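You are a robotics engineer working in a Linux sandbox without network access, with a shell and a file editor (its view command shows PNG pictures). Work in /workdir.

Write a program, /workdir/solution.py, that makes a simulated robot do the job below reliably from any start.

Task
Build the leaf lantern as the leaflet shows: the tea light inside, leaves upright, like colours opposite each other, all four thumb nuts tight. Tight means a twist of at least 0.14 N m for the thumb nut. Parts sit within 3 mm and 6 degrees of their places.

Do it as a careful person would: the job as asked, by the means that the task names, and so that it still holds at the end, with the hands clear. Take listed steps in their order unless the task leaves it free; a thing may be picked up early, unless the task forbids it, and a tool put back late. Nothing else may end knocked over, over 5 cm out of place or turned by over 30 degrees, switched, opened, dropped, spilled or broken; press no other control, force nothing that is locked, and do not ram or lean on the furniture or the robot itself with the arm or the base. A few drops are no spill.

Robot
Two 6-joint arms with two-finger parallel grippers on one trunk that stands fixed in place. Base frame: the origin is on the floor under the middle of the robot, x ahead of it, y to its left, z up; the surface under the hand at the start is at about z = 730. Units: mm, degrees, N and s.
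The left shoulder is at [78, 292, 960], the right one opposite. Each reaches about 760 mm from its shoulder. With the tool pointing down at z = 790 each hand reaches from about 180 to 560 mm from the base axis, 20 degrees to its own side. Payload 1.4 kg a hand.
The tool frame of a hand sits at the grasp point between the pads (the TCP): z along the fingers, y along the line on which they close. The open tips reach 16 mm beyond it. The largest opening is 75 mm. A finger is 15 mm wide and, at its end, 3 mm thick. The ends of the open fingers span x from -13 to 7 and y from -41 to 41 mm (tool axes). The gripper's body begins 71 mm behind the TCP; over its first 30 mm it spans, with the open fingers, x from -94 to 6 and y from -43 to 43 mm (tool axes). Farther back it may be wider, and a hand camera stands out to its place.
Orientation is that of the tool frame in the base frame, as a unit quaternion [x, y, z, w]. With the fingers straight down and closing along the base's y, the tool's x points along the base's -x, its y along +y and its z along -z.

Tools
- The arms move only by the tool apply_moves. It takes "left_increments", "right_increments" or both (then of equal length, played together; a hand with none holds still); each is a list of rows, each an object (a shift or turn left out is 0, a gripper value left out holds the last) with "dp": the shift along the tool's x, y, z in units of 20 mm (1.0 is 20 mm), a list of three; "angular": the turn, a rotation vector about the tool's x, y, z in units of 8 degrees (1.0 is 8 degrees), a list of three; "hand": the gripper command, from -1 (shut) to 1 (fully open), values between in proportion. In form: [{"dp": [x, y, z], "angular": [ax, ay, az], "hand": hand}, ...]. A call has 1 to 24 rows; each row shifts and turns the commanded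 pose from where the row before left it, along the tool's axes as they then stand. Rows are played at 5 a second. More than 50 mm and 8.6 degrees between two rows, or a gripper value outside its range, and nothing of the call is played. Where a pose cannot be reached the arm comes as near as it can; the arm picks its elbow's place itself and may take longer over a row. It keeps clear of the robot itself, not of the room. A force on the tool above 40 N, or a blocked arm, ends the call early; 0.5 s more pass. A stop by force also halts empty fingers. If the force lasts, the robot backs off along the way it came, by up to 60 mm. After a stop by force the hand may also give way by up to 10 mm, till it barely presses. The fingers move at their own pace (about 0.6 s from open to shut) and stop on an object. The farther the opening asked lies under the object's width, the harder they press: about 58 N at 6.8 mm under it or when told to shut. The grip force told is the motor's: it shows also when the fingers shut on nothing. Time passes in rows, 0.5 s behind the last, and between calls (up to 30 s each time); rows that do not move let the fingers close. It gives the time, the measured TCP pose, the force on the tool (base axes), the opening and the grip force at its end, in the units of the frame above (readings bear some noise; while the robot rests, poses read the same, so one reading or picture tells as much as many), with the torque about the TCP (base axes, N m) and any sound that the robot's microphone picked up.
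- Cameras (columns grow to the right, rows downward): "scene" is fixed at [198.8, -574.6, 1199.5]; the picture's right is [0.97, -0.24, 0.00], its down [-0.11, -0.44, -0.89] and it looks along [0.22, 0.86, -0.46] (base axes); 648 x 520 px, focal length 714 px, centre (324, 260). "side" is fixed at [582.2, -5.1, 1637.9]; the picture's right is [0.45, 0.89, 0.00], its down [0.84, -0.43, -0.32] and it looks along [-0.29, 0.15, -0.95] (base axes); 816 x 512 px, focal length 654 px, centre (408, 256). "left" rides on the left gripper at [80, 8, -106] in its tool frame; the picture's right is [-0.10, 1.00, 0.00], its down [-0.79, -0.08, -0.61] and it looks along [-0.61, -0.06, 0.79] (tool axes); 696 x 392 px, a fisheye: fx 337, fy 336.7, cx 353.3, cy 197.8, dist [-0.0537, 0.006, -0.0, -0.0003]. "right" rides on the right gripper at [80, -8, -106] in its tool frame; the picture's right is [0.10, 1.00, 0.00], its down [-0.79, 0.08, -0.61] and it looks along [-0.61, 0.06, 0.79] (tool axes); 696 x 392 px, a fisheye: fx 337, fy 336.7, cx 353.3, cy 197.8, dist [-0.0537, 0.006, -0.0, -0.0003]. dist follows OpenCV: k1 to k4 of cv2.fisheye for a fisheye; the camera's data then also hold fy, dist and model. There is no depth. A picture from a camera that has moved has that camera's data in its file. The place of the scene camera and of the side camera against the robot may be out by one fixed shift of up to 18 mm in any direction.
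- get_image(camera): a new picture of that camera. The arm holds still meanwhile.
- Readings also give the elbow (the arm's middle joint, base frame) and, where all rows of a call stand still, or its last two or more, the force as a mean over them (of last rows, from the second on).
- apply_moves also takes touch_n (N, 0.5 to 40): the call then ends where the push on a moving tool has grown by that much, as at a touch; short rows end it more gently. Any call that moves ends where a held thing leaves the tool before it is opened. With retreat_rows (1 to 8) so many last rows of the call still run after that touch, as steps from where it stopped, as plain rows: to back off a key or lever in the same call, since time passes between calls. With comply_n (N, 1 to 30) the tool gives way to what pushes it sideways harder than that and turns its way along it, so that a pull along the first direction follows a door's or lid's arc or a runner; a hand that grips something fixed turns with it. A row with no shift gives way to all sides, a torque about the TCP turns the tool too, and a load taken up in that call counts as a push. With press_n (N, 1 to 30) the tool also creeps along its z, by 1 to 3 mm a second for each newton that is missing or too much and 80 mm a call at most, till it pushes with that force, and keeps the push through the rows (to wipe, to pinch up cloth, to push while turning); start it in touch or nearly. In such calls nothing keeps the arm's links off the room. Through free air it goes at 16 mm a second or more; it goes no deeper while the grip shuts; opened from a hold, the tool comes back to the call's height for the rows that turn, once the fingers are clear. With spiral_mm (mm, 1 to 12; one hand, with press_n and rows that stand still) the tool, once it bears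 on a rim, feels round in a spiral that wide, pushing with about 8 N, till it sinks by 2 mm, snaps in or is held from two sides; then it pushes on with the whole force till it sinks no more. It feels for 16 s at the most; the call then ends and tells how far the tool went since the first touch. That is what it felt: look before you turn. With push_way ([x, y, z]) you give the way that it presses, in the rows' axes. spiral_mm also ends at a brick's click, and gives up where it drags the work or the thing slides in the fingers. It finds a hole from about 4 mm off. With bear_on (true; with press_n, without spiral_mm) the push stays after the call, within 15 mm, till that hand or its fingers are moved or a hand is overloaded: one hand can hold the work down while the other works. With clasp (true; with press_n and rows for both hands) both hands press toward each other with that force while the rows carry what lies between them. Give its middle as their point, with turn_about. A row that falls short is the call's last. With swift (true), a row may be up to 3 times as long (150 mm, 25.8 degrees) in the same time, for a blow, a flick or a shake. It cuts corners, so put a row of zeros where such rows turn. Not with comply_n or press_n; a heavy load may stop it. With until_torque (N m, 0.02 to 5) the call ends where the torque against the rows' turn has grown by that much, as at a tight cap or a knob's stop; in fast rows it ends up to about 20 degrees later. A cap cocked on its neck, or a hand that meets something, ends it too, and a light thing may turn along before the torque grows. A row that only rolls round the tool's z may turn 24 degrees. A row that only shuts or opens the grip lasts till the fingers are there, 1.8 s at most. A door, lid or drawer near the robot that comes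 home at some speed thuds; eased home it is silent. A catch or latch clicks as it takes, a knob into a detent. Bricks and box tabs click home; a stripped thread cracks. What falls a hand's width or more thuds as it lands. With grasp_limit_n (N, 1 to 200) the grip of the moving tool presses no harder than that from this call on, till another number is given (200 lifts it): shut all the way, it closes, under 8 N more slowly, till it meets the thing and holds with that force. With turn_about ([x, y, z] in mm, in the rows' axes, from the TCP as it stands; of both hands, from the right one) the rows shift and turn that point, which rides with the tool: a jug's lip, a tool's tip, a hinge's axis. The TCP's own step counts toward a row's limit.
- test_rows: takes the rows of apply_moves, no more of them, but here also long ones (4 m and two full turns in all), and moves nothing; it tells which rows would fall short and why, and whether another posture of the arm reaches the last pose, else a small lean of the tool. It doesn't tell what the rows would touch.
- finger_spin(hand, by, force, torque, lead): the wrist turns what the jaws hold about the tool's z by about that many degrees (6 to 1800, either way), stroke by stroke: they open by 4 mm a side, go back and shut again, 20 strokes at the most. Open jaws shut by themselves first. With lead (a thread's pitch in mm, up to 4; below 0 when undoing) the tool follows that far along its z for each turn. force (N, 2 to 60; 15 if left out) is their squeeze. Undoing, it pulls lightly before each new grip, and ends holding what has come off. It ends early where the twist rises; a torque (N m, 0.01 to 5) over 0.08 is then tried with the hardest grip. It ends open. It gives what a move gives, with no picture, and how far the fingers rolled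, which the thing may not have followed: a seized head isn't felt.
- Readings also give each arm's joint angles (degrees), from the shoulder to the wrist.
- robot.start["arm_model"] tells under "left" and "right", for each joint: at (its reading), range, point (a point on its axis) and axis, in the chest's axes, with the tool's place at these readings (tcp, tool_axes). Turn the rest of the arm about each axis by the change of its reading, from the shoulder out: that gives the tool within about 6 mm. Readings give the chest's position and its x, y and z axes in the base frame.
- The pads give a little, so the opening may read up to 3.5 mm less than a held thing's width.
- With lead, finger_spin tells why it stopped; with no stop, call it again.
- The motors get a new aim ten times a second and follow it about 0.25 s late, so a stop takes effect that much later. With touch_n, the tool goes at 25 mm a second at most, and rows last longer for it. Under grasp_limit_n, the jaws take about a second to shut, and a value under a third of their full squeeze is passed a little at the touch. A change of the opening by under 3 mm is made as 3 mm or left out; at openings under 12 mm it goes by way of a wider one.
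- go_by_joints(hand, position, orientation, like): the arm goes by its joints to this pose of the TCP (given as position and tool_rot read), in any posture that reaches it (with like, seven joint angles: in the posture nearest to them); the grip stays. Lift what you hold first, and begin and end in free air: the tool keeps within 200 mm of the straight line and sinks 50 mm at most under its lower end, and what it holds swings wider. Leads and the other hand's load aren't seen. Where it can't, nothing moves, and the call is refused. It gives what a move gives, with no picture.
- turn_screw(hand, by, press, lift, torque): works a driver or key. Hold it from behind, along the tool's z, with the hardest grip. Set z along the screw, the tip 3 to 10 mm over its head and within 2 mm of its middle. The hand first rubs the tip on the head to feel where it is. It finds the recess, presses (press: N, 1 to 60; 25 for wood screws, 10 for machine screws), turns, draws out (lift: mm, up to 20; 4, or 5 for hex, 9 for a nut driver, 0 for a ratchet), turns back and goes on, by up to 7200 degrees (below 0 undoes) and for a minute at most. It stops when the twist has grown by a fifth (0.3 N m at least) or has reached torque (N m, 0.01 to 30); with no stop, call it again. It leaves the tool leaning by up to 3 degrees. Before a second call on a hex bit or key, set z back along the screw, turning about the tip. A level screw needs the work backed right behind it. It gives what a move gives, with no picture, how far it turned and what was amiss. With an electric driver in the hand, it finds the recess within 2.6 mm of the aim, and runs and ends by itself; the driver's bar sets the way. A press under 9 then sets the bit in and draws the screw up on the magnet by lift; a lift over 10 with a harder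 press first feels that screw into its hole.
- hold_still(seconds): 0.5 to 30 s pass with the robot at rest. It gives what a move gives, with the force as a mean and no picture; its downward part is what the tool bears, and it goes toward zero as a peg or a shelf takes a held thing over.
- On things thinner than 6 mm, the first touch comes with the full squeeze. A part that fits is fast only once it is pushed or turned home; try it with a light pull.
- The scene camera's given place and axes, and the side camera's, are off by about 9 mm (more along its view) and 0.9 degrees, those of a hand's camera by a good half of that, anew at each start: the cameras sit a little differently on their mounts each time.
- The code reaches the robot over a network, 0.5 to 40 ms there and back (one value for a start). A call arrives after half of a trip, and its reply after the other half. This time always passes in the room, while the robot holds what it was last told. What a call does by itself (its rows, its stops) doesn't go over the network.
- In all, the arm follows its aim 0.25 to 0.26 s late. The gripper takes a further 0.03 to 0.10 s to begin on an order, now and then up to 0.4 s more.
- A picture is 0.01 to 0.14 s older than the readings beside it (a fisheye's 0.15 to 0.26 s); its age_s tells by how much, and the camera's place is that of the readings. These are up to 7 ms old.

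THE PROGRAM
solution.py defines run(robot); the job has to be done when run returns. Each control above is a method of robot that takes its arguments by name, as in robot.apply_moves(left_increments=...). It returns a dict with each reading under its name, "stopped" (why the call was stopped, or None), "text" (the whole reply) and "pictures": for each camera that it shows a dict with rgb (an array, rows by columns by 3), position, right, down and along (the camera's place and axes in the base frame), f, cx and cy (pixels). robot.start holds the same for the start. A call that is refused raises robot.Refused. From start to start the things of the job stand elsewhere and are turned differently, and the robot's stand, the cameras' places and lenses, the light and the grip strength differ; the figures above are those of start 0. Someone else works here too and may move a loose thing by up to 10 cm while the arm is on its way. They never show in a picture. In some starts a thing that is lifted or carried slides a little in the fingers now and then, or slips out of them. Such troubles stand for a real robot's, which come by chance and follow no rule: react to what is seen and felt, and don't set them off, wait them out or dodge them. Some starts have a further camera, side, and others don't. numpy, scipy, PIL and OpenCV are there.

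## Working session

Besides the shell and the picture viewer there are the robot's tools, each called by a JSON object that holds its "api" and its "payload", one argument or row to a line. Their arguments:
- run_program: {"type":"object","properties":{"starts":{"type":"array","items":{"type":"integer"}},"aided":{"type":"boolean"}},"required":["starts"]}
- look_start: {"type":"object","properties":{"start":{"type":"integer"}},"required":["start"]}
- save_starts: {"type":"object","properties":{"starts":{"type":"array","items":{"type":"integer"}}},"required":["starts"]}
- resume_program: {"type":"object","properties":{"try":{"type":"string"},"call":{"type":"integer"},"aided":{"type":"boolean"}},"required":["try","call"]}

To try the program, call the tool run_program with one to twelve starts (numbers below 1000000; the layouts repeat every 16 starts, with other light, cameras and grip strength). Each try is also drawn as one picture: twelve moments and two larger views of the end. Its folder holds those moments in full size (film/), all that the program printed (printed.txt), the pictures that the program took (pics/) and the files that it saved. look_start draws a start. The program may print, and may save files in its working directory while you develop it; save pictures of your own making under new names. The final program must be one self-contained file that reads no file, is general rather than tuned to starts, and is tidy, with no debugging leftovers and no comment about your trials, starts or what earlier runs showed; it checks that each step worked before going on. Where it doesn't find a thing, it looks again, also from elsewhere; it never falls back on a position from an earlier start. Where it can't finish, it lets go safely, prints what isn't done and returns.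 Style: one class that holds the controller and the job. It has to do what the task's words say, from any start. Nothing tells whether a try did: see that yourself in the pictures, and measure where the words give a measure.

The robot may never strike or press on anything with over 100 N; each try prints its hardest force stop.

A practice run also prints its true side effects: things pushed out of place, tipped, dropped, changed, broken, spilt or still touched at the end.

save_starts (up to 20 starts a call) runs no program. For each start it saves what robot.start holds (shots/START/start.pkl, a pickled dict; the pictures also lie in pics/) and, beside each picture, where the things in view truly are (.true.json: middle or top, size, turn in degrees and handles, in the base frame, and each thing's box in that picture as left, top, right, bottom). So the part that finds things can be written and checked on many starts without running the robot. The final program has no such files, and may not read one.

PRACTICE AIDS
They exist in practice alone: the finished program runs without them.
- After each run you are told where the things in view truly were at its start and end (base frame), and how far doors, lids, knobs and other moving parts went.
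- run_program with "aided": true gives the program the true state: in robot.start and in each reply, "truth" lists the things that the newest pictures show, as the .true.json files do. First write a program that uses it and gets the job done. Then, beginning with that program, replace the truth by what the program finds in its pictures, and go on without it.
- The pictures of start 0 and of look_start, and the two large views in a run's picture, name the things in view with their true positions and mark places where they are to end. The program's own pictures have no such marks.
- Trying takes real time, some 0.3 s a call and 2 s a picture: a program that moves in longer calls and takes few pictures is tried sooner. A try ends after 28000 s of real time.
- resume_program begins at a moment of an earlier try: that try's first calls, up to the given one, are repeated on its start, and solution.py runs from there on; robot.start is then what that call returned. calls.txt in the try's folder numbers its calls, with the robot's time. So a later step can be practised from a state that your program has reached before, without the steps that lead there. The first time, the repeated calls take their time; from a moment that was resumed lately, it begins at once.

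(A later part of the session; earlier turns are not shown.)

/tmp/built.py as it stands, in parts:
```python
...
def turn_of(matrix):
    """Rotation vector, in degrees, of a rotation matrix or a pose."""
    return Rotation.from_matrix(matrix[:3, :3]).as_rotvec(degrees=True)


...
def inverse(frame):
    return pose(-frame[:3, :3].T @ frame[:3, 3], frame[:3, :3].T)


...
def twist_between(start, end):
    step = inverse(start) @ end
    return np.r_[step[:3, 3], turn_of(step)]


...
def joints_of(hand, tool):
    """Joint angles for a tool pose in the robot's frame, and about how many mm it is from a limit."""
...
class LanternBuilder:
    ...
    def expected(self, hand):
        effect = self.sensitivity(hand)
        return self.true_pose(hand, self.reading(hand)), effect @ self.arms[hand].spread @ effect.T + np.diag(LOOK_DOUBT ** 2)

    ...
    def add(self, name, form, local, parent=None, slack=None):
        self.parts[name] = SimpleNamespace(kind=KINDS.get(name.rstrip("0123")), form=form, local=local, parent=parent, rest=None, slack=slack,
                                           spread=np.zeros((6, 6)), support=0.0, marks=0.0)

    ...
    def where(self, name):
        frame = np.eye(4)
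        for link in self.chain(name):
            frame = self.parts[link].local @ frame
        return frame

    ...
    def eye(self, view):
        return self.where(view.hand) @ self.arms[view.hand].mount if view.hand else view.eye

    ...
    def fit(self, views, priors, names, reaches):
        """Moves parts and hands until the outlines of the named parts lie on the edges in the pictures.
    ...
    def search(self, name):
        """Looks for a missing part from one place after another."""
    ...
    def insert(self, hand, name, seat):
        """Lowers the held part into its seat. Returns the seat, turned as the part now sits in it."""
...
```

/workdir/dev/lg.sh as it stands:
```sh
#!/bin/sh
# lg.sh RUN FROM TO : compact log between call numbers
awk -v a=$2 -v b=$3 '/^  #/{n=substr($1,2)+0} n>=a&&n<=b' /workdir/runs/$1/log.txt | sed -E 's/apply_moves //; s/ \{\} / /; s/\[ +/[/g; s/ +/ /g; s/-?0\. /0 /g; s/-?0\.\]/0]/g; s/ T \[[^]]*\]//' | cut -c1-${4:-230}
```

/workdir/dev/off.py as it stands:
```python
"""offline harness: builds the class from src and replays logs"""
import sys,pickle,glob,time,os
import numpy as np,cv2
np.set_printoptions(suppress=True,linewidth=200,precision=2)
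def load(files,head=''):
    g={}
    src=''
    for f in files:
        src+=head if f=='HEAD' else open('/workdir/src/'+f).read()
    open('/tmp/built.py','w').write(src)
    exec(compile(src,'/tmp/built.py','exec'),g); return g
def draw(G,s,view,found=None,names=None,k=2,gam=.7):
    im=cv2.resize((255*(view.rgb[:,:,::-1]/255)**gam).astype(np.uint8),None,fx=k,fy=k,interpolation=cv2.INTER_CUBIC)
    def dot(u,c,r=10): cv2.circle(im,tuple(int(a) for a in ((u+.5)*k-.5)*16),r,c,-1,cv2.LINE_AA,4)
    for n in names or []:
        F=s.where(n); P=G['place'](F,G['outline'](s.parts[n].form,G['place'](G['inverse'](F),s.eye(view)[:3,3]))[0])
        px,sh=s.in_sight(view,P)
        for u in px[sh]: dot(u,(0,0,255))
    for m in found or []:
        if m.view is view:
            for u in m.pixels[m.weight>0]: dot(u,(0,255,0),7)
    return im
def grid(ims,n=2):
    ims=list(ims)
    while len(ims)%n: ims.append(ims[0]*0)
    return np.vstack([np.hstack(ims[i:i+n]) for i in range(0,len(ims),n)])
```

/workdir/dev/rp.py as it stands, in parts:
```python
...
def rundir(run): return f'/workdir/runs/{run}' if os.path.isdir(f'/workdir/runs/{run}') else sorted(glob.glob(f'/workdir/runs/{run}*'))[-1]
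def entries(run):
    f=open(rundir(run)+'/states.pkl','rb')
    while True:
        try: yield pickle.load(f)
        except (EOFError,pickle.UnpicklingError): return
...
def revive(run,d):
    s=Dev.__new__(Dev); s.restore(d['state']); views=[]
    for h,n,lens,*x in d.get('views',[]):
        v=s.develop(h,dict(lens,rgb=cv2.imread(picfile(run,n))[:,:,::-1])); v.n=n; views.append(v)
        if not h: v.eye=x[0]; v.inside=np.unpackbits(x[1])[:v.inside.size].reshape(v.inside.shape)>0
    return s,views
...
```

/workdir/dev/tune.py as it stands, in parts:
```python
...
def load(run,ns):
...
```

```bash
cd /workdir; grep -E 'REP|apply_moves' runs/018_start30/log.txt | sed -E 's/apply_moves //; s/ +/ /g' | cut -c1-150 | tail -42; grep -E '^  #(915|922|929|936|946|956|966) ' runs/020_start4/log.txt | cut -c1-120; grep -i "grasp_force\|grip force" runs/020_start4/calls.txt | head -3; sed -n '915,917p' runs/020_start4/calls.txt | cut -c1-300
```

```text
 #649 left 3 {} t 576.8 w 20.8 F [-1.3, 1.2, 0.0] T [-0.13, -0.1, -0.01] 
REP hand [1.44 0.07 9.94] -4.2 base [51.4 -1.13 1.17] -5.3 [([347.0, -24.0, 863.0], -54.0)]
 #651 left 5 {} t 578.5 w 20.8 F [2.6, -1.3, 1.1] T [-0.21, 0.12, 0.09] 
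REP hand [ 1.22 -0.2 9.88] -6.9 base [54.24 -0.55 1.17] -7.7 [([348.0, -22.0, 863.0], -56.0)]
 #653 left 5 {} t 580.1 w 20.8 F [-0.7, 2.7, -0.2] T [-0.15, 0.09, 0.1] 
REP hand [ 1.12 -0.61 10.12] -11.7 base [54.88 -1.13 1.17] -7.2 [([348.0, -23.0, 863.0], -61.0)]
 #655 left 5 {} t 581.8 w 20.8 F [-0.1, 2.7, -0.1] T [0.0, -0.02, 0.19] 
REP hand [ 0.92 -0.52 10.02] -14.3 base [55.54 -1.69 1.17] -7.3 [([349.0, -23.0, 863.0], -64.0)]
 #657 left 5 {} t 583.5 w 20.8 F [-1.8, 1.7, 0.2] T [-0.11, -0.02, 0.2] 
REP hand [ 0.82 -0.74 9.97] -18.2 base [56.16 -2.74 1.17] -7.6 [([349.0, -24.0, 863.0], -67.0)]
 #659 left 4 {} t 585.0 w 20.8 F [-2.2, 1.1, 0.9] T [-0.02, -0.04, 0.18] 
REP hand [ 0.47 -1. 9.92] -22.2 base [56.3 -3.49 1.17] -7.5 [([349.0, -25.0, 863.0], -71.0)]
 #661 left 4 {} t 586.4 w 20.8 F [0.7, 0.9, 1.8] T [-0.05, 0.02, 0.22] 
REP hand [ 0.33 -0.69 9.98] -26.4 base [56.58 -3.02 1.17] -7.7 [([349.0, -24.0, 863.0], -75.0)]
 #663 left 5 {} t 588.1 w 20.8 F [-3.4, 4.4, 1.2] T [-0.23, -0.06, 0.23] 
REP hand [-0.09 -0.98 9.82] -30.1 base [56.78 -3.25 1.17] -7.5 [([349.0, -25.0, 863.0], -79.0)]
 #665 left 5 {} t 589.8 w 20.8 F [2.2, -3.2, 4.0] T [0.05, 0.06, 0.08] 
REP hand [-0.51 -0.85 10.24] -35.1 base [56.7 -3.91 1.17] -6.9 [([349.0, -26.0, 863.0], -83.0)]
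 #667 left 1 {} t 591.5 w 31.6 F [-2.3, 3.7, -0.8] T [0.01, -0.01, 0.02] 
REP hand [-1.53 0.01 10.59] -34.9 base [56.87 -4.14 1.17] -6.3 [([349.0, -26.0, 863.0], -83.0)]
 #669 left 13 {} t 594.8 w 31.6 F [0.9, -1.5, 1.2] T [-0.02, -0.01, -0.03] 
REP hand [-0.37 -1.76 8.03] -5.8 base [56.29 -3.71 1.17] -7.2 [([349.0, -26.0, 863.0], -83.0)]
 #671 left 2 {} t 595.9 w 31.6 F [-1.6, 1.8, -0.2] T [0.02, -0.02, 0.02] 
 #672 left 1 {} t 596.8 w 20.2 F [-2.0, 1.5, -0.1] T [0.03, 0.03, 0.05] 
 #673 left 3 {} t 597.9 w 20.2 F [3.3, -2.6, 9.7] T [0.15, 0.04, -0.07] 
REP hand [ 1.86 -0.7 9.51] -6.0 base [56.03 -4.2 1.17] -7.2 [([349.0, -26.0, 863.0], -83.0)]
 #675 left 4 {} t 599.4 w 20.0 F [-1.2, 0.3, 6.6] T [0.19, 0.03, 0.0] 
REP hand [ 2.04 -0.87 9.38] -8.5 base [56.04 -4.15 1.17] -7.2 [([349.0, -26.0, 863.0], -83.0)]
 #677 left 5 {} t 601.1 w 19.4 F [-0.1, 1.3, 5.6] T [0.19, 0.06, 0.0] 
REP hand [ 1.37 -1.2 9.59] -12.5 base [56.39 -4.14 1.17] -7.3 [([349.0, -26.0, 863.0], -83.0)]
 #679 left 5 {} t 602.8 w 19.2 F [-0.4, 0.4, 6.8] T [0.16, 0.01, 0.18] 
REP hand [ 1.86 -1.74 9.4 ] -15.6 base [56.43 -4.07 1.17] -7.5 [([349.0, -26.0, 863.0], -83.0)]
 #681 left 5 {} t 604.5 w 19.2 F [2.0, -1.0, 8.5] T [0.02, 0.1, 0.29] 
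REP hand [ 1.86 -1.98 9.51] -18.8 base [56.7 -3.93 1.17] -7.6 [([348.0, -26.0, 863.0], -86.0)]
 #683 left 5 {} t 606.1 w 19.2 F [3.1, -2.8, 7.8] T [0.21, 0.08, 0.25] 
REP hand [ 1.4 -2.26 9.8 ] -23.1 base [56.55 -4.33 1.17] -7.4 [([348.0, -27.0, 863.0], -90.0)]
 #685 left 5 {} t 607.8 w 19.2 F [-1.2, 0.0, 7.0] T [0.05, -0.09, 0.41] 
REP hand [ 1.59 -2.37 9.7 ] -26.1 base [56.46 -4.4 1.17] -7.5 [([348.0, -27.0, 863.0], -93.0)]
 #687 left 4 {} t 609.3 w 19.2 F [2.9, -2.0, 8.4] T [0.09, 0.08, 0.44] 
REP hand [ 1.67 -2.54 9.76] -29.8 base [56.36 -4.44 1.17] -7.7 [([348.0, -27.0, 863.0], -96.0)]
 #689 left 5 {} t 611.0 w 19.2 F [1.5, -1.0, 7.7] T [0.18, 0.16, 0.32] 
REP hand [ 1.21 -2.97 9.54] -34.6 base [56.11 -5.07 1.17] -7.3 [([348.0, -28.0, 863.0], -101.0)]
  #915 apply_moves left 1 {'grasp_limit_n': 200} t 954.3 w 20.5 F [-0.5, -0.7, 0.3] T [-0.12, -0.09, -0.01]  
  #922 apply_moves left 1 {'grasp_limit_n': 200} t 963.1 w 20.3 F [1.0, -1.4, 0.6] T [-0.02, 0.0, -0.05]  
  #929 apply_moves left 1 {'grasp_limit_n': 200} t 972.2 w 20.8 F [1.1, -0.8, 0.3] T [0.0, 0.05, 0.01]  
  #936 apply_moves left 1 {'grasp_limit_n': 200} t 983.0 w 20.8 F [2.0, -1.6, 1.4] T [0.13, 0.08, -0.02]  
  #946 apply_moves left 1 {'grasp_limit_n': 200} t 995.0 w 20.8 F [1.2, -3.0, 0.8] T [0.18, 0.1, -0.04]  
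  #956 apply_moves left 1 {'grasp_limit_n': 200} t 1005.8 w 20.8 F [-2.5, 1.2, 0.1] T [-0.11, -0.05, 0.0]  
  #966 apply_moves left 1 {'grasp_limit_n': 200} t 1017.6 w 20.3 F [1.9, -1.7, 0.3] T [0.11, 0.12, 0.08]  
915 954.3 s apply_moves
916 958.5 s apply_moves
917 959.8 s apply_moves
```

```bash
cd /workdir; cat > dev/l2.sh <<'EOF'
#!/bin/sh
# l2.sh RUN FROM TO NAME : log with only that part and the base
sh /workdir/dev/lg.sh $1 $2 $3 1500 | grep -v -E '^<< plan |line_up' | python -c "
import sys,re
for l in sys.stdin:
    l=l.rstrip()
    if ' look ' in l:
        p=l.split('| '); m=re.findall(r\"'(\w)\w*', (\d+)\",p[0]); l=' L'+','.join(a+b for a,b in m)+' '+re.search(r'board \S+',p[0]).group(0)[6:]+' '+' '.join(q.strip() for q in p[1:] if q.split()[0] in '$4'.split(','))
    l=re.sub(r' t \S+','',l); l=re.sub(r\"\{'stops so far[^}]*\}\",'',l)
    print(l[:${5:-170}])
"
EOF
sh dev/l2.sh 020_start12 476 660 pane2,pane3,base | grep -v -E '^ #[0-9]+ (right|left) 2 '
```

```text
 #476 right 3 w 14.0 F [0.3, 0.4, -1.2]
== MARK 476 pane1 t=438
>> install [pane1 pane2] seat<[0 -50 11.] z[0 0 1.] yaw 0>
>> fetch [pane2] seat<[0 -50 11.] z[0 0 1.] yaw 0>
<< lookout left <[-45.99 183.52 208.65] z[0 -0.5 -0.87] yaw 90> 0.1s
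>> pick right pane2 <[-1.81 1.06 96.68] z[0.26 -0.15 -0.95] yaw -178>
>> travel right <[80.25 -236.7 126.55] z[0.19 0.26 -0.95] yaw -87> 22
 #477 right 19 w 22.0 F [0.2, -0.1, -0.2]
 Lr478 0.86 pane2 0.92/46 [0.71 0.02 0.02 0.08 0.01 -0.11] base 0.92/56 [-0.77 -0.45 0.02 0.02 -0.14 0.17]
 Lr480 0.97 pane2 0.83/50 [-0.03 0.1 -0.01 0.16 0 0.03] base 0.90/53 [0.03 0.23 0.02 0.03 0 -0.03]
 #481 right 3 w 22.0 F [-1.4, -0.2, 0.6]
 Lr482 0.97 pane2 0.81/55 [-0.32 0.25 0 0.15 0 0.01] base 0.89/51 [0.19 -0.18 -0.06 0.1 -0.01 -0.03]
 #483 right 1 {'grasp_limit_n': 10} w 4.0 F [-2.3, 0.4, 0.4]
 Lr484 0.97 pane2 0.36/37 [-0.56 -0.29 0 -0.1 0 0.3 ] base 0.90/66 [-0.29 -0.08 -0.03 -0.04 -0.06 0.21]
 #485 right 4 w 3.2 F [-0.9, 0.2, -1.6]
 #486 right 1 {'grasp_limit_n': 200} w 2.2 F [-1.1, -0.5, -1.3]
 Lr487 0.78 pane2 0.28/36 [0.46 0.02 -0.14 0.18 -0.37 0.27] base 0.66/69 [-0.97 0.38 0.09 -0.14 -0.24 1.95]
<< regain pane2 False 0.3s
 Lr487 0.80 pane2 0.34/36 [0.12 0.02 -0.04 0.05 -0.1 0.02] base 0.69/67 [-0.35 0.57 0.08 -0.2 -0.27 0.16]
>> insert right pane2 seat<[0 -50 11.] z[0 0 1.] yaw 0>
>> travel right <[-66.78 -77.42 218.47] z[0.26 -0.1 -0.96] yaw 161>
 #488 right 24 w 2.2 F [-1.8, -1.4, -1.2]
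 Lr489,l490 0.63 pane2 0.57/127 [0.46 0.45 -0.59 -0.04 0.68 0.28] base 0.79/169 [-1.15 -1.78 0.34 0.15 0.39 -2.49]
<< regain pane2 True 0.6s
 Lr489,l490 0.63 pane2 0.79/128 [0.15 0.15 0.13 0.05 0.04 0.04] base 0.78/175 [0.02 0.18 -0.05 0 0.23 -0.16]
 Lr492,l493 0.61 pane2 0.81/127 [0.12 0.2 -0.26 0.03 0.02 0.17] base 0.80/175 [0.02 -0.08 -0.1 0.03 0.04 -0.05]
 Lr495,l496 0.62 pane2 0.80/128 [-0.12 0.36 0.35 0.12 0.16 0.13] base 0.77/174 [0.04 0.2 -0.14 0.02 0.06 -0.01]
<< offset pane2 [-0.26 0.57 103.58 0.16 -0.01 0.28] 0.0s
 #497 right 5 w 2.2 F [2.4, -0.3, 8.8]
 Lr498,l499 0.64 pane2 0.84/126 [-0.22 0.07 0.32 0.07 -0.08 0 ] base 0.81/177 [0.11 0.26 -0.13 0.08 0.02 0.15]
<< offset pane2 [-0.68 0.71 99.34 0.35 -0.28 0.16] 0.0s
 Lr502,l503 0.61 pane2 0.76/128 [0.03 0.2 -0.07 0.05 0.01 0.13] base 0.77/174 [0.1 -0.15 0.02 -0.07 -0.01 -0.09]
<< offset pane2 [-0.09 0.36 104.02 -0.07 0.02 0.35] 0.0s
 #504 right 5 w 2.2 F [2.2, 0.1, 0.4]
 Lr505,l506 0.58 pane2 0.84/122 [0.42 -0.44 -0.25 -0.24 -0.28 0.18] base 0.79/179 [-0.05 0.02 -0.01 0.03 -0.04 -0.03]
<< offset pane2 [-0.55 -2.06 92.85 -0.74 -0.11 0.61] 0.0s
 #507 right 3 w 2.2 F [2.4, 0.0, 0.0]
 Lr508,l509 0.56 pane2 0.77/115 [0.15 -0.01 -0.12 -0.03 -0.08 0 ] base 0.79/175 [0.14 -0.12 -0.05 -0.01 0.02 -0.06]
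 #510 right 6 w 2.2 F [0.0, -1.5, 1.5]
 Lr511,l512 0.54 pane2 0.79/80 [-0.1 -0.53 0.06 -0.27 -0.21 0.03] base 0.90/191 [-0.03 0.15 -0.01 -0.07 0.02 -0.14]
 #513 right 5 w 2.2 F [0.1, -0.2, 0.6]
 Lr514,l515 0.43 pane2 0.69/39 [0.35 -0.24 -0.15 0 -0.3 0.2 ] base 0.89/196 [-0.61 -0.07 -0.09 0.1 0.04 -0.45]
 #516 right 3 w 2.2 F [-0.5, -1.8, 0.9]
 Lr517,l518 0.41 pane2 0.69/28 [0.24 -0.08 -0.09 0 -0.11 0.05] base 0.90/198 [-0.53 0.06 -0.06 0.04 0 -0.57]
 #519 right 4 w 2.2 F [0.7, -1.4, 4.2]
 Lr520,l521 0.39 pane2 0.70/23 [0.38 -0.03 0.13 -0.02 -0.23 0.03] base 0.79/201 [-0.69 -0.05 -0.09 0.09 -0.13 -0.4 ]
>> let_go right pane2 seat<[0 -50 11.] z[0 0 1.] yaw 0>
 #522 right 1 w 14.0 F [1.6, 1.1, -0.3]
 Lr523,l524 0.46 pane2 0.58/40 [-0.23 2.98 1.29 1.33 0.27 0.18] base 0.86/215 [-0.13 -0.21 0.03 -0.13 0 -0.17]
>> back_off right
 #525 right 3 w 14.0 F [0.4, 0.5, 0.0]
== MARK 525 pane2 t=475
>> install [pane0 pane3] seat<[-50 0 11.] z[0 0 1.] yaw 90>
>> fetch [pane3] seat<[-50 0 11.] z[0 0 1.] yaw 90>
<< lookout left <[-241.49 74.16 208.35] z[0.43 -0.25 -0.87] yaw 150> 0.1s
>> travel left <[-241.49 74.16 208.35] z[0.43 -0.25 -0.87] yaw 150> 75
 #526 left 11 w 74.9 F [1.0, -0.7, 0.2]
>> pick right pane3 <[-1.81 2.2 96.39] z[0.26 -0.31 -0.91] yaw -175>
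>> travel right <[123.87 -236.63 126.21] z[0.35 0.26 -0.9 ] yaw -85> 22
 #527 right 20 w 22.0 F [-0.2, -0.3, 0.2]
 Lr528 0.70 pane3 0.60/80 [1.73 -2.92 0 -3.11 0 -0.22] base 0.90/55 [0.47 0.52 0 0.16 -0.1 0.28]
 Lr530 0.61 pane3 0.63/86 [-1.64 2.48 0.15 1.11 0 -0.06] base 0.88/51 [-0.3 0.24 0.01 0.11 -0.14 -0.13]
 Lr532 0.52 pane3 0.77/90 [-0.13 1.82 0.08 1.7 -0.01 0.28] base 0.84/49 [0.65 -0.32 -0.12 0.19 0.01 0.12]
 #535 right 1 {'grasp_limit_n': 10} w 6.1 F [-4.3, 0.9, 3.9]
 Lr536 0.33 pane3 0.33/62 [-0.18 0.33 0 0.07 0 -0.17] base 0.90/55 [-2.02 0.2 0.29 -0.24 0.03 -0.4 ]
 #537 right 3 w 5.4 F [0.1, -1.1, -2.3]
 #538 right 1 {'grasp_limit_n': 200} w 2.5 F [-2.5, 0.0, 1.2]
 Lr539 0.24 pane3 0.13/37 [-0.14 -0.01 0.01 -0.01 0.07 -0.24] base 0.59/58 [0.38 0.84 -0.03 0.13 -0.06 -1.39]
<< regain base True 0.8s
 Lr539 0.25 pane3 0.11/37 [-0.08 0.03 0.01 0.01 0.04 -0.07] base 0.91/60 [0.44 0.19 -0.01 -0.02 0.01 -0.01] pane2 0.83/5 [0 0.03 0.05 -0.02 0.02 -0.08]
<< regain pane3 False 0.2s
 Lr539 0.25 pane3 0.13/37 [-0.05 0 0 0 0.03 -0.02] base 0.91/60 [0.22 0.02 -0.01 0 -0.02 -0.02] pane2 0.83/5 [0 0 -0.01 0 0 0 ]
>> insert right pane3 seat<[-50 0 11.] z[0 0 1.] yaw 90>
>> travel right <[-116.44 -18.43 217.31] z[0.14 0.24 -0.96] yaw -114>
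 #540 right 19 w 2.2 F [-1.3, -0.7, -0.5]
 Lr541,l542 0.46 pane3 0.37/146 [-4.72 -0.4 0.36 -0.07 1.93 0.33] base 0.72/153 [-0.42 1.83 0.18 -0.15 0.16 -0.19]
<< regain pane3 True 0.6s
 Lr541,l542 0.47 pane3 0.58/182 [0.04 0.57 0.02 0.36 -0.09 -0.1 ] base 0.75/148 [-0.26 0.36 0.14 -0.04 0.1 -0.01]
 Lr547,l548 0.41 pane3 0.55/118 [-0.69 0.25 -0.3 0.29 -0.1 -0.05] base 0.86/152 [-0.25 0.08 0.04 -0.37 -0.03 -0.22]
<< regain pane3 True 0.6s
 Lr547,l548 0.43 pane3 0.70/118 [-0.02 0.03 0.08 0.04 -0.05 -0.04] base 0.83/152 [0.13 -0.16 0.02 0.05 -0.14 0.01]
 Lr552,l553 0.43 pane3 0.72/117 [-0.9 -0.15 -0.21 -0.07 0.22 -0.16] base 0.68/147 [-0.72 -0.04 0.1 -0.35 0.23 -0.66]
<< regain base True 1.6s
 Lr552,l553 0.43 pane3 0.72/118 [-0.08 -0.14 0.14 -0.04 -0.03 -0.08] base 0.83/153 [0.12 -0.08 0.06 0.06 -0.07 0.05]
 Lr556,l557 0.42 pane3 0.70/118 [-0.13 -0.13 0.08 -0.04 -0.01 -0.04] base 0.88/149 [-0.14 -0.17 0.03 -0.09 -0.07 -0.1 ]
 Lr560,l561 0.38 pane3 0.67/118 [-0.15 0.07 0.14 0.05 0.07 -0.03] base 0.85/148 [-0.28 -0.25 0.01 -0.06 -0.07 -0.12]
<< offset pane3 [1.36 -0.87 104.42 0.07 -0.31 0.07] 0.0s
 #562 right 5 w 2.2 F [0.9, 0.5, 7.2]
 Lr563,l564 0.31 pane3 0.68/117 [0.32 -0.02 0.05 -0.04 -0.24 -0.14] base 0.86/151 [0.15 -0.37 -0.02 -0.05 -0.25 0 ]
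<< offset pane3 [1.5 -0.84 98.28 0.14 -0.56 0.01] 0.0s
 Lr568,l569 0.39 pane3 0.71/117 [-0.48 0.14 -0.22 0.05 0.19 0.11] base 0.82/150 [0.23 -0.09 0.1 0.01 0.12 -0.07]
 Lr571,l572 0.33 pane3 0.72/117 [0.19 -0.07 0.08 -0.06 -0.16 0.06] base 0.82/150 [0.5 -0.92 0.02 0 -0.09 -0.03]
 Lr575,l576 0.37 pane3 0.70/117 [-0.3 -0.04 0.11 -0.05 0.17 -0.02] base 0.84/151 [0.1 0.09 0.11 0 -0.04 0.02]
 Lr580,l581 0.26 pane3 0.73/118 [-0.01 0.03 -0.06 0.04 -0.11 0.19] base 0.80/151 [-0.22 -0.38 -0.02 -0.06 0.07 -0.1 ]
<< offset pane3 [0.94 -0.8 103.08 -0.28 -0.21 0.15] 0.0s
 #582 right 5 w 2.2 F [1.9, 2.0, 7.1]
 Lr583,l584 0.31 pane3 0.66/116 [0.05 -0.09 0.29 -0.02 0 -0.07] base 0.79/152 [0.21 -0.08 -0.12 0.02 -0.05 0.04]
<< offset pane3 [1.31 -1.19 98.59 -0.38 -0.38 0.05] 0.0s
 Lr587,l588 0.32 pane3 0.57/151 [-0.19 0.13 -0.32 0.07 0.1 0.02] base 0.82/151 [-0.47 0.72 0.13 0.01 0.06 0.09]
<< regain pane3 False 0.6s
 Lr587,l588 0.38 pane3 0.57/151 [0.08 0.05 -0.15 0.01 0.03 0.02] base 0.82/151 [0.15 0.64 0.12 0.03 0 0.07]
 Lr591,l592 0.37 pane3 0.69/117 [0.22 -0.01 0.21 -0.03 -0.11 -0.05] base 0.86/150 [-0.27 -0.09 0.06 0 0.2 0.06]
 Lr597,l598 0.41 pane3 0.53/150 [0.08 -0.07 -0.07 -0.01 0.07 -0.08] base 0.82/151 [0 0.17 0.14 0.05 0.11 0.01]
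<< regain pane3 False 0.5s
 Lr597,l598 0.43 pane3 0.55/150 [0.12 -0.07 0 -0.04 0.03 -0.06] base 0.82/151 [0.13 0.25 0.1 0.04 0.06 0.05]
 Lr600,l601 0.35 pane3 0.55/149 [-0.08 0.12 0.21 0.03 0.07 0.09] base 0.81/151 [-0.17 -0.55 -0.09 -0.07 -0.09 -0.12]
<< regain pane3 False 0.5s
 Lr600,l601 0.44 pane3 0.55/149 [-0.05 0.03 0.13 -0.04 0.09 0.03] base 0.81/151 [0.31 0.27 0.05 0.02 0 0.02]
<< offset pane3 [2.55 0.52 104.53 -0.22 0.04 0.14] 0.0s
 #602 right 5 w 1.8 F [-0.3, 0.6, 8.7]
 Lr603,l604 0.36 pane3 0.72/117 [1.33 0.02 0.51 0.01 -0.62 0.09] base 0.79/153 [0.11 -0.73 -0.14 0.02 -0.4 -0.19]
<< offset pane3 [1.91 -0.02 98.12 0.25 -0.42 0.24] 0.0s
 Lr606,l607 0.42 pane3 0.65/149 [-1.16 -0.38 -0.28 -0.28 0.5 -0.27] base 0.84/151 [0.23 0.54 0.09 -0.02 -0.02 0.06]
<< offset pane3 [-0.57 0.11 103.69 -0.35 0.39 -0.19] 0.0s
 #608 right 5 w 2.2 F [-0.5, 0.0, 1.8]
 Lr609,l610 0.36 pane3 0.69/115 [0.01 0.24 -0.04 0.2 -0.27 0.38] base 0.84/154 [-0.1 -0.96 -0.19 -0.01 0.19 -0.08]
<< offset pane3 [-0.75 -1.02 96.58 -0.61 0.04 0.08] 0.0s
 #611 right 4 w 2.2 F [-3.4, 0.0, 18.4]
 Lr612,l613 0.26 pane3 0.27/140 [1.81 0.78 0.45 0.46 -0.82 0 ] base 0.78/148 [-1.32 -0.44 -0.12 -0.05 -0.01 0 ] pane2 0.47/5 [0 -0.02 0.01 0.02 0 0.04]
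<< regain base False 1.6s
 Lr612,l613 0.30 pane3 0.23/115 [-1.1 0.27 0.42 0.15 0.77 0.07] base 0.75/154 [-0.43 0.16 -0.24 -0.06 -0.12 -0.13]
<< regain pane3 False 0.5s
 Lr612,l613 0.31 pane3 0.38/144 [-2.55 0.09 0.68 0.11 1.76 -0.04] base 0.74/153 [-0.39 0.18 -0.29 0.01 -0.16 0.01]
 #614 right 7 w 2.2 F [-4.4, -1.9, 13.3] stopped in row 5 (right hand): the force on the tool passed its limit at 46 N (the readings are from after the stop); the command
!! TROUBLE 614 the right hand did not get there: stopped in row 5 (right hand): the force on the tool passed its limit at 46 N (the readings are from after the stop); the
>> recover
>> back_off left
>> back_off right
 #615 right 3 w 2.2 F [-0.8, -1.3, -0.6] 
>> install [pane0 pane3] seat<[-50 0 11.] z[0 0 1.] yaw 90>
>> fetch [pane3] seat<[-50 0 11.] z[0 0 1.] yaw 90>
>> insert right pane3 seat<[-50 0 11.] z[0 0 1.] yaw 90>
>> travel left <[-210.89 454.97 232.12] z[0.07 0.03 -1. ] yaw 179> polite=False
 #616 left 17 w 74.9 F [-1.4, -0.5, -0.4] 
>> travel right <[-118.8 -8.18 223.8 ] z[0.2 0.22 -0.95] yaw -115>
 #617 right 6 w 2.2 F [-0.4, 0.1, 0.6] 
<< lookout left <[-287.36 92.13 223.73] z[0.43 -0.25 -0.87] yaw 150> 0.1s
>> travel left <[-287.36 92.13 223.73] z[0.43 -0.25 -0.87] yaw 150> 75
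 #618 left 15 w 74.9 F [-0.9, -0.8, 0.5] 
 Lr619,l620 0.29 pane3 0.35/143 [-10.29 0.44 1.37 0.21 5.89 -0.29] base 0.75/129 [0.13 1.02 0.07 0.02 -0.07 0.06]
<< regain pane3 True 0.5s
 Lr619,l620 0.35 pane3 0.70/171 [-0.29 -0.33 0.12 -0.22 -0.02 -0.09] base 0.77/132 [0 0.29 0.02 0.08 -0.02 0.06]
 #621 right 3 w 2.2 F [0.8, 0.8, -0.8] 
 Lr624,l625 0.34 pane3 0.58/171 [-0.05 -0.23 -0.15 -0.08 -0.03 0.16] base 0.85/124 [0.34 0.63 0.03 -0.02 0.07 0.13]
<< regain pane3 False 0.5s
 Lr624,l625 0.42 pane3 0.55/172 [-0.21 0.04 -0.01 0.03 0.05 0.02] base 0.84/131 [0.64 0.4 0.04 0.07 0.11 0.02]
 Lr627,l628 0.30 pane3 0.58/172 [1.33 0.11 0.71 0.04 -0.49 -0.1 ] base 0.75/121 [-0.15 -0.44 -0.04 -0.08 -0.05 -0.06]
<< regain base False 1.5s
 Lr627,l628 0.32 pane3 0.60/172 [0.12 0.12 0.41 0.08 0.08 -0.05] base 0.73/132 [0.27 -0.33 -0.04 0.11 0.13 0.06]
<< regain pane3 False 0.6s
 Lr627,l628 0.31 pane3 0.58/172 [-0.24 0 0.07 0.02 0.06 -0.04] base 0.77/132 [0.41 -0.11 -0.1 0.05 0.14 0.14]
 Lr632,l633 0.41 pane3 0.72/141 [-1.78 -0.04 -0.33 -0.01 0.46 0.03] base 0.84/126 [0.73 -0.2 0 0.02 0.26 -0.03]
 Lr637,l638 0.45 pane3 0.66/140 [-0.03 0 0.11 -0.03 -0.15 0.05] base 0.88/124 [0.06 -0.28 -0.08 -0.02 0.09 -0.11]
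<< offset pane3 [1.28 0.19 103.56 -0.29 -0.46 0.51] 0.0s
 #639 right 5 w 2.2 F [0.0, -1.0, 4.6] 
 Lr640,l641 0.35 pane3 0.68/138 [0 0 0.07 -0.02 -0.24 -0.01] base 0.86/125 [-0.32 -0.44 -0.19 -0.03 0.04 -0.02]
<< offset pane3 [1.99 -0.07 98. -0.42 -0.99 0.59] 0.0s
 Lr645,l646 0.40 pane3 0.66/141 [0.19 0.16 0 0.11 -0.17 0.17] base 0.83/126 [0.24 -0.18 -0.06 0.09 0.03 0.04]
 Lr648,l649 0.40 pane3 0.52/170 [-0.19 0 0.34 -0.02 0.07 0.05] base 0.83/126 [-0.03 0.26 0.02 0.06 -0.02 0 ]
<< regain pane3 True 0.5s
 Lr648,l649 0.41 pane3 0.69/109 [0.03 0.03 0.11 0 -0.03 0.05] base 0.82/126 [0.21 0.08 0.05 0.06 -0.03 0.02]
 Lr654,l655 0.37 pane3 0.72/109 [0.25 0.14 -0.11 0.05 -0.25 0.11] base 0.81/126 [-0.09 -0.42 -0.02 0 0 0.01]
 Lr657,l658 0.37 pane3 0.70/109 [-0.35 0.03 0.01 0 0.26 0.04] base 0.79/127 [-0.29 0.01 -0.03 0.01 -0.04 0.01]
<< offset pane3 [-0.25 -1.21 103.35 -0.06 0.32 -0.01] 0.0s
 #659 right 5 w 2.2 F [1.0, 0.2, 7.5] 
 Lr660,l661 0.31 pane3 0.73/107 [0.12 0.22 -0.18 0.06 -0.08 0.2 ] base 0.83/128 [-0.69 0.06 -0.08 -0.06 -0.1 -0.02]
<< offset pane3 [-0.88 -0.65 97.47 0 0.08 0.25] 0.0s
```

```bash
cd /workdir; cat > /tmp/t4.py <<'EOF'
import sys; sys.path.insert(0,'/workdir/dev')
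from rp import *
run=sys.argv[1]; seen=set()
for d in entries(run):
    if d['tag']=='study' and d['views'][0][1] in [int(a) for a in sys.argv[2:]] and d['views'][0][1] not in seen:
        s,v=revive(run,d); seen.add(v[0].n)
        pri={x.hand:s.expected(x.hand) for x in v}; pri['board']=(np.eye(4),np.diag(np.square([8,8,.3,.1,.1,1.5])))
        s.fit(v,pri,['board'],(24,16,10,6,3,2)); print(v[0].n,twist_between(np.eye(4),s.where('board')),'%.2f'%s.parts['board'].support)
EOF
python /tmp/t4.py 020_start12 478 482 484 487 489 498 511 523 528 532 536 539 541 563 612 619 660 710 810 830; cd dev; python rp.py 020_start12 ../v/a.png 482 484 487 532 536 539
```

```text
478 [ 0.45 -1.7   0.19 -0.01 -0.02  0.11] 0.94
482 [-10.61  -0.75   0.12   0.06  -0.    -0.19] 0.87
484 [-0.51 -0.83 -0.07 -0.01 -0.03  0.22] 0.97
487 [-2.39 -1.72  0.   -0.02 -0.04 -0.56] 0.95
489 [-4.4  -1.94  0.07  0.   -0.01 -0.6 ] 0.99
498 [-3.17 -0.68 -0.06  0.01 -0.03 -0.35] 0.98
511 [-3.05 -0.37 -0.05  0.01 -0.02 -0.36] 0.99
523 [-3.06 -0.31  0.   -0.06 -0.01 -0.35] 0.97
528 [-2.12 -4.83 -0.03  0.05 -0.05 -0.62] 0.98
532 [ 0.79 -1.93 -0.02  0.02 -0.03 -0.56] 0.64
536 [-3.55 -0.72  0.14 -0.02  0.02 -0.43] 0.94
539 [-8.15 -3.56 -0.01  0.02 -0.01 -1.79] 0.91
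541 [-12.74  -5.11   0.02   0.08  -0.04  -1.92] 0.98
563 [-12.46  -5.1   -0.06   0.05  -0.04  -1.91] 0.99
612 [-12.15  -5.45  -0.36   0.    -0.03  -2.02] 0.98
619 [-12.78  -5.39  -0.03   0.05  -0.01  -2.  ] 0.97
660 [-12.78  -4.67  -0.03   0.03  -0.    -1.91] 0.97
```

View /workdir/v/a.png

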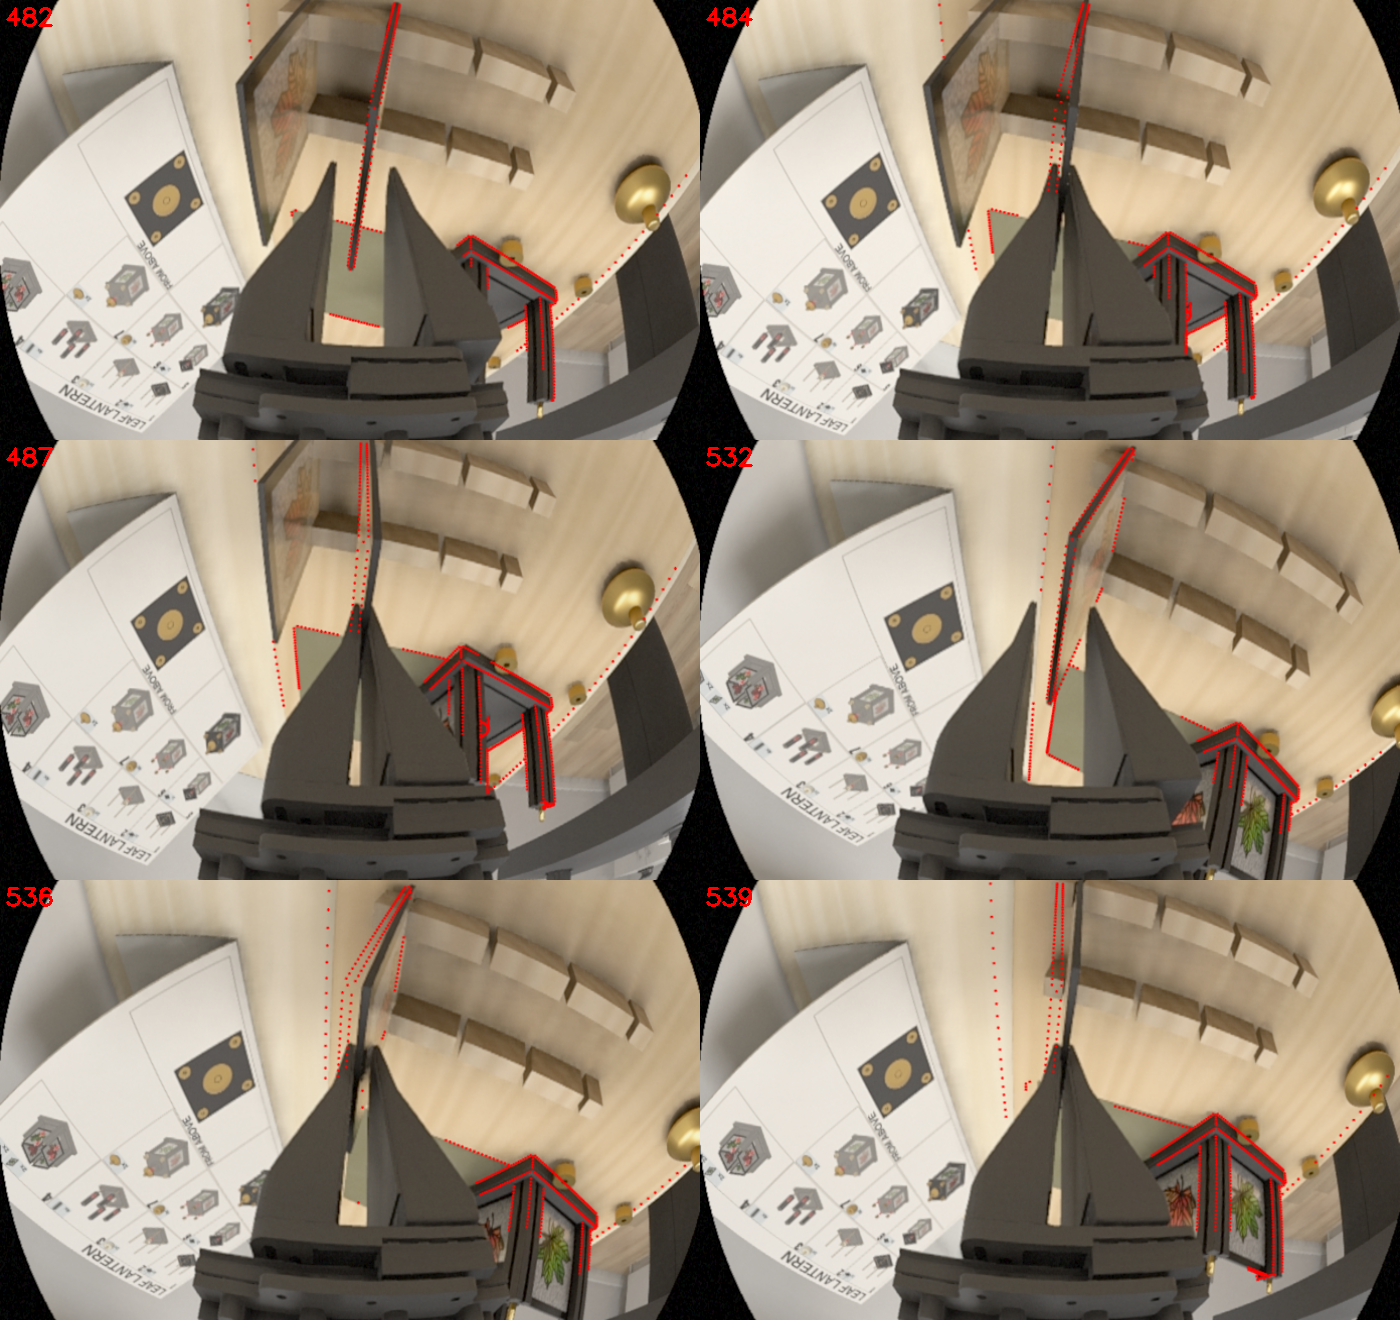

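```bash
cd /workdir; cat > /tmp/t5.py <<'EOF'
import sys; sys.path.insert(0,'/workdir/dev')
from rp import *
run=sys.argv[1]; a,b=int(sys.argv[2]),int(sys.argv[3])
f=open(rundir(run)+'/moves.pkl','rb')
while True:
    try: n,h,a0,r0,a1,r1,F,J=pickle.load(f)
    except EOFError: break
    if a<=n<=b: print(n,h[0],'aim',(a1-a0)[:3,3],'read',(r1-r0)[:3,3],'lead',(a1-r1)[:3,3],turn_of(a1@inverse(r1)),F,'dq aim',(joints_of(h,a1)[0]-joints_of(h,a0)[0]).round(2),'lead q',(joints_of(h,a1)[0]-joints_of(h,r1)[0]).round(2))
EOF
python /tmp/t5.py 020_start12 479 486 | cut -c1-130; python /tmp/t5.py 020_start12 529 538| cut -c1-130; python /tmp/t5.py 020_start4 549 593 | sed -E 's/ +/ /g; s/\[ /[/g'; cd dev; python rp.py 020_start12 ../v/a.png 489 490 541 542
```

```text
479 r aim [  1.66   1.78 -16.27] read [  1.1   1.8 -16.1] lead [ 2.14  0.6  -0.71] [ 0.29 -0.22  0.24] [-1.8, -0.5, 0.5] dq aim [ 
481 r aim [  0.64  -0.16 -13.71] read [  0.8  -0.3 -14.1] lead [ 1.98  0.74 -0.33] [ 0.27 -0.28  0.15] [-1.4, -0.2, 0.6] dq aim [-
483 r aim [0. 0. 0.] read [-3.3  1.4 -0.9] lead [ 5.28 -0.66  0.57] [ 0.01 -0.93  0.62] [-2.3, 0.4, 0.4] dq aim [0. 0. 0. 0. 0. 0.
485 r aim [-5.32  0.58 29.53] read [-8.7 -1.8 25.2] lead [8.66 1.72 4.91] [ 0.41 -1.94  0.58] [-0.9, 0.2, -1.6] dq aim [ 0.12 -1.3
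486 r aim [0. 0. 0.] read [4.1 0.2 2.4] lead [4.56 1.52 2.51] [ 0.24 -0.94  0.45] [-1.1, -0.5, -1.3] dq aim [0. 0. 0. 0. 0. 0.] le
529 r aim [ -0.4   -0.2  -18.31] read [ -0.2   0.5 -20.5] lead [2.16 0.51 2.39] [ 0.14 -0.32  0.04] [-2.3, -0.4, -0.6] dq aim [  0
531 r aim [ -1.04  -2.03 -10.89] read [-0.3 -1.7 -8.8] lead [1.42 0.18 0.3 ] [ 0.03 -0.02 -0.09] [-1.3, -0.3, 0.5] dq aim [-0.16  
533 r aim [-0.07 -0.99 -1.43] read [ 0.4 -1.2 -1.7] lead [0.95 0.39 0.57] [-0.08 -0.   -0.03] [-0.5, 1.2, -0.4] dq aim [-0.13  1.7
534 r aim [-0.14  1.21  0.22] read [ 0.1  1.4 -0.1] lead [0.71 0.2  0.89] [-0.19  0.29  0.18] [-1.5, -0.2, -0.3] dq aim [ 0.14  0.
535 r aim [0. 0. 0.] read [-7.  -0.3 -1.2] lead [7.71 0.5  2.09] [-0.28 -1.65  1.09] [-4.3, 0.9, 3.9] dq aim [0. 0. 0. 0. 0. 0.] l
537 r aim [-6.85 -0.37 28.2 ] read [-10.8  -3.1  19.8] lead [11.67  3.23 10.49] [ 0.41 -2.91  0.8 ] [0.1, -1.1, -2.3] dq aim [ 0. 
538 r aim [0. 0. 0.] read [-11.3   0.5   1.6] lead [22.97  2.73  8.89] [-0.   -5.17  1.04] [-2.5, 0.0, 1.2] dq aim [0. 0. 0. 0. 0.
549 r aim [215.54 36.19 96.17] read [214.1 38.2 97.9] lead [1.88 -0.96 -1.55] [0.16 0.12 0.22] [-2.0, -1.4, 0.4] dq aim [-12.62 36.81 -82.19 49.12 -8.47 -26.48] lead q [-0.27 0.52 -0.58 0.18 -0.32 -0.43]
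552 r aim [1.66 -1.61 -12.03] read [0.6 -2.2 -15.3] lead [2.93 -0.37 1.73] [0.28 -0.09 0.16] [3.7, 1.4, 0.5] dq aim [-0.37 -0.24 3.2 -3.22 -0.5 -0.56] lead q [-0.26 0.55 -1.36 0.67 -0.32 -0.36]
553 r aim [0.8 0.45 2.49] read [1.9 0.7 4.2] lead [1.83 -0.61 0.02] [0.2 0.06 0.15] [-1.7, 0.0, -0.5] dq aim [0. 0.05 -0.64 0.41 -0. 0.05] lead q [-0.23 0.45 -0.79 0.38 -0.3 -0.32]
554 r aim [-0.73 -0.1 -0.88] read [0. 0. 0.] lead [1.11 -0.72 -0.86] [0.15 0.15 0.13] [-2.3, -0.8, 0.5] dq aim [0.03 -0.09 0.35 -0.16 0.02 0.04] lead q [-0.2 0.36 -0.45 0.22 -0.28 -0.27]
555 r aim [-0.73 -0.1 -0.88] read [-0.2 -0.2 -0.4] lead [0.58 -0.62 -1.34] [0.1 0.24 0.11] [0.0, 0.4, 0.0] dq aim [0.03 -0.09 0.34 -0.16 0.02 0.04] lead q [-0.16 0.36 -0.34 0.21 -0.26 -0.22]
558 r aim [0. 0. -9.11] read [-0.4 -1.2 -5.7] lead [0.98 0.58 -4.75] [0.09 0.26 0.06] [1.3, 0.7, 9.7] dq aim [0. 0.09 1.92 -2. 0. 0. ] lead q [-0.05 0.68 -0.15 -0.32 -0.21 -0.06]
561 r aim [-1.23 0.93 11.09] read [-0.4 0.4 5.2] lead [0.14 1.12 1.14] [0.32 0.22 -0.02] [-1.1, -0.8, -1.0] dq aim [0.09 -0.53 -1.54 1.9 -0.14 0.22] lead q [-0.02 0.26 -0.71 0.49 -0.37 0.1 ]
562 r aim [0.1 0.91 -0.69] read [1. 1.1 0.1] lead [-0.76 0.92 0.36] [0.29 0.23 -0.08] [-2.3, -0.8, -0.4] dq aim [-0.02 0.22 -0.22 0.04 -0.3 0.08] lead q [0.01 0. -0.07 0.12 -0.32 0.19]
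563 r aim [-0.71 0.02 -0.78] read [-2. -0.3 -2.2] lead [0.54 1.24 1.78] [0.42 0.08 -0.16] [1.0, 0.9, 0.0] dq aim [0.02 -0.16 0.47 -0.29 -0.02 0.09] lead q [-0.04 0.14 -0.62 0.33 -0.36 0.24]
564 r aim [0.9 0.24 0.98] read [1. 0.4 2.2] lead [0.44 1.08 0.56] [0.43 0.18 -0.31] [-1.3, -0.4, -1.5] dq aim [-0.04 0.08 -0.35 0.11 -0.04 0.05] lead q [-0.06 0.19 -0.44 0.15 -0.38 0.37]
567 r aim [0.15 0.72 -0.05] read [1. 1.2 1.1] lead [-0.42 0.6 -0.6 ] [0.14 0.11 -0.06] [-1.4, -0.9, -1.0] dq aim [0.07 0.11 -0.18 0.03 0.05 0.15] lead q [0.03 -0. 0.15 -0.13 -0.14 0.14]
568 r aim [-0.69 -0.32 -1.11] read [-3. -0.4 -2.5] lead [1.9 0.68 0.79] [0. -0.14 0.09] [0.5, -0.1, 0.1] dq aim [0.08 -0.14 0.48 -0.25 0.21 -0.16] lead q [-0. 0.47 -1. 0.42 0.03 -0.11]
569 r aim [1.73 -0.07 0.86] read [2.7 0.3 2.9] lead [0.92 0.31 -1.24] [-0.07 -0.04 0.29] [-3.4, -0.5, 0.0] dq aim [-0.02 0.36 -0.84 0.41 0.18 -0.23] lead q [0.01 0.35 -0.35 0.05 -0. -0.3 ]
570 r aim [-0.45 -0.33 -1.48] read [-0.1 0. -0.9] lead [0.57 -0.02 -1.83] [-0.03 0.12 0.1 ] [-0.8, -0.3, -0.4] dq aim [0.01 -0.03 0.38 -0.22 0.01 -0.2 ] lead q [-0.04 0.36 -0.25 0.04 -0.06 -0.13]
573 r aim [-0.83 0.63 -0.85] read [-1. 0.3 -2.4] lead [0.75 0.31 -0.28] [0.06 0.03 0.05] [-1.2, -0.8, -1.0] dq aim [0.1 -0.01 0.2 -0.11 0.02 0.18] lead q [-0.03 0.27 -0.42 0.16 -0.08 -0.06]
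574 r aim [0.06 0.21 1.12] read [0. -0.3 0.4] lead [0.8 0.82 0.44] [-0.04 0.04 -0.07] [-0.7, -0.4, -1.0] dq aim [0.01 -0.07 -0.12 0.1 -0.02 0.08] lead q [0.05 0.4 -0.82 0.45 0.05 0.12]
575 r aim [0.08 0.39 0.79] read [0.1 0. 0. ] lead [0.79 1.21 1.24] [-0.1 0.04 -0.19] [0.0, -0.6, -1.6] dq aim [0.06 0.09 -0.35 0.25 0.1 0.16] lead q [0.12 0.46 -1.11 0.68 0.15 0.28]
576 r aim [0. 0.39 0.79] read [0.8 1.3 2.6] lead [-0.01 0.31 -0.57] [-0.24 0.11 -0.04] [-1.8, -0.7, 0.0] dq aim [0.06 0.07 -0.31 0.24 0.1 0.16] lead q [0.09 0.3 -0.44 0.32 0.2 0.08]
579 r aim [-0.77 -0.41 -1.24] read [-1.4 -0.5 -1.4] lead [0.62 0.39 -0.41] [0.15 -0.01 0.21] [1.7, 1.0, -0.2] dq aim [0.02 -0.01 0.27 -0.05 0.02 -0.19] lead q [-0.04 0.17 -0.19 -0. -0.2 -0.21]
580 r aim [0.52 -0.28 -0.18] read [-0.1 -0.1 -0.2] lead [1.23 0.21 -0.4 ] [0.43 -0.08 0.42] [1.1, 2.0, -0.1] dq aim [-0.14 -0.1 0.25 -0.27 -0.3 -0.28] lead q [-0.17 0.11 -0.07 -0.2 -0.5 -0.48]
581 r aim [0.6 -0.2 -0.02] read [0.3 -1. -1.3] lead [1.53 1. 0.88] [0.28 -0.21 0.17] [2.2, 1.5, -0.2] dq aim [-0.13 -0.06 0.15 -0.21 -0.3 -0.27] lead q [-0.03 0.18 -0.48 0.03 -0.21 -0.15]
582 r aim [0.55 0.17 1.01] read [1.7 0.5 2.9] lead [0.38 0.68 -1. ] [0.05 -0.03 -0.01] [-4.9, -2.0, -1.4] dq aim [0.03 0.04 -0.3 0.13 0.17 0.21] lead q [0.04 0.13 -0. -0.19 -0.02 0.06]
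585 r aim [0. 0. -9.96] read [0.1 1.4 -6.3] lead [0.28 -0.72 -4.67] [0. 0.1 -0.16] [3.0, 0.9, 7.7] dq aim [0. 0.09 2.1 -2.19 0. 0. ] lead q [-0.1 0.14 0.8 -0.87 -0.03 0.06]
588 r aim [-1.43 -1.64 10.97] read [-0.3 -1.8 6.7] lead [-0.85 -0.56 -0.4 ] [0.02 -0.13 0.03] [-0.7, -1.0, -1.3] dq aim [-0.08 -0.51 -1.6 2.25 0.11 0.24] lead q [-0. -0.5 0.98 -0.61 0.03 -0.05]
589 r aim [-0.24 -0.05 -1.92] read [-1.6 -0.4 -3.6] lead [0.51 -0.21 1.28] [-0.07 -0.27 -0.12] [4.1, 1.7, -0.5] dq aim [0.02 -0.2 0.8 -0.7 0.03 -0. ] lead q [0.01 -0.19 0.07 -0.11 0.2 0.09]
590 r aim [1.02 0.26 0.95] read [1.5 0.4 1.7] lead [0.03 -0.36 0.53] [-0.14 -0.14 -0.21] [-1.5, -0.7, -1.4] dq aim [0.02 0.19 -0.55 0.25 0.15 0.11] lead q [0.03 -0.16 0.16 -0.1 0.24 0.18]
593 r aim [0. 0. -8.45] read [-0.4 -1.3 -7.1] lead [0.43 0.94 -0.83] [-0.03 -0.33 -0.23] [0.6, 0.1, 1.3] dq aim [0. 0.08 1.77 -1.86 0. 0. ] lead q [0.14 -0.16 0.5 -0.7 0.26 0.32]
```

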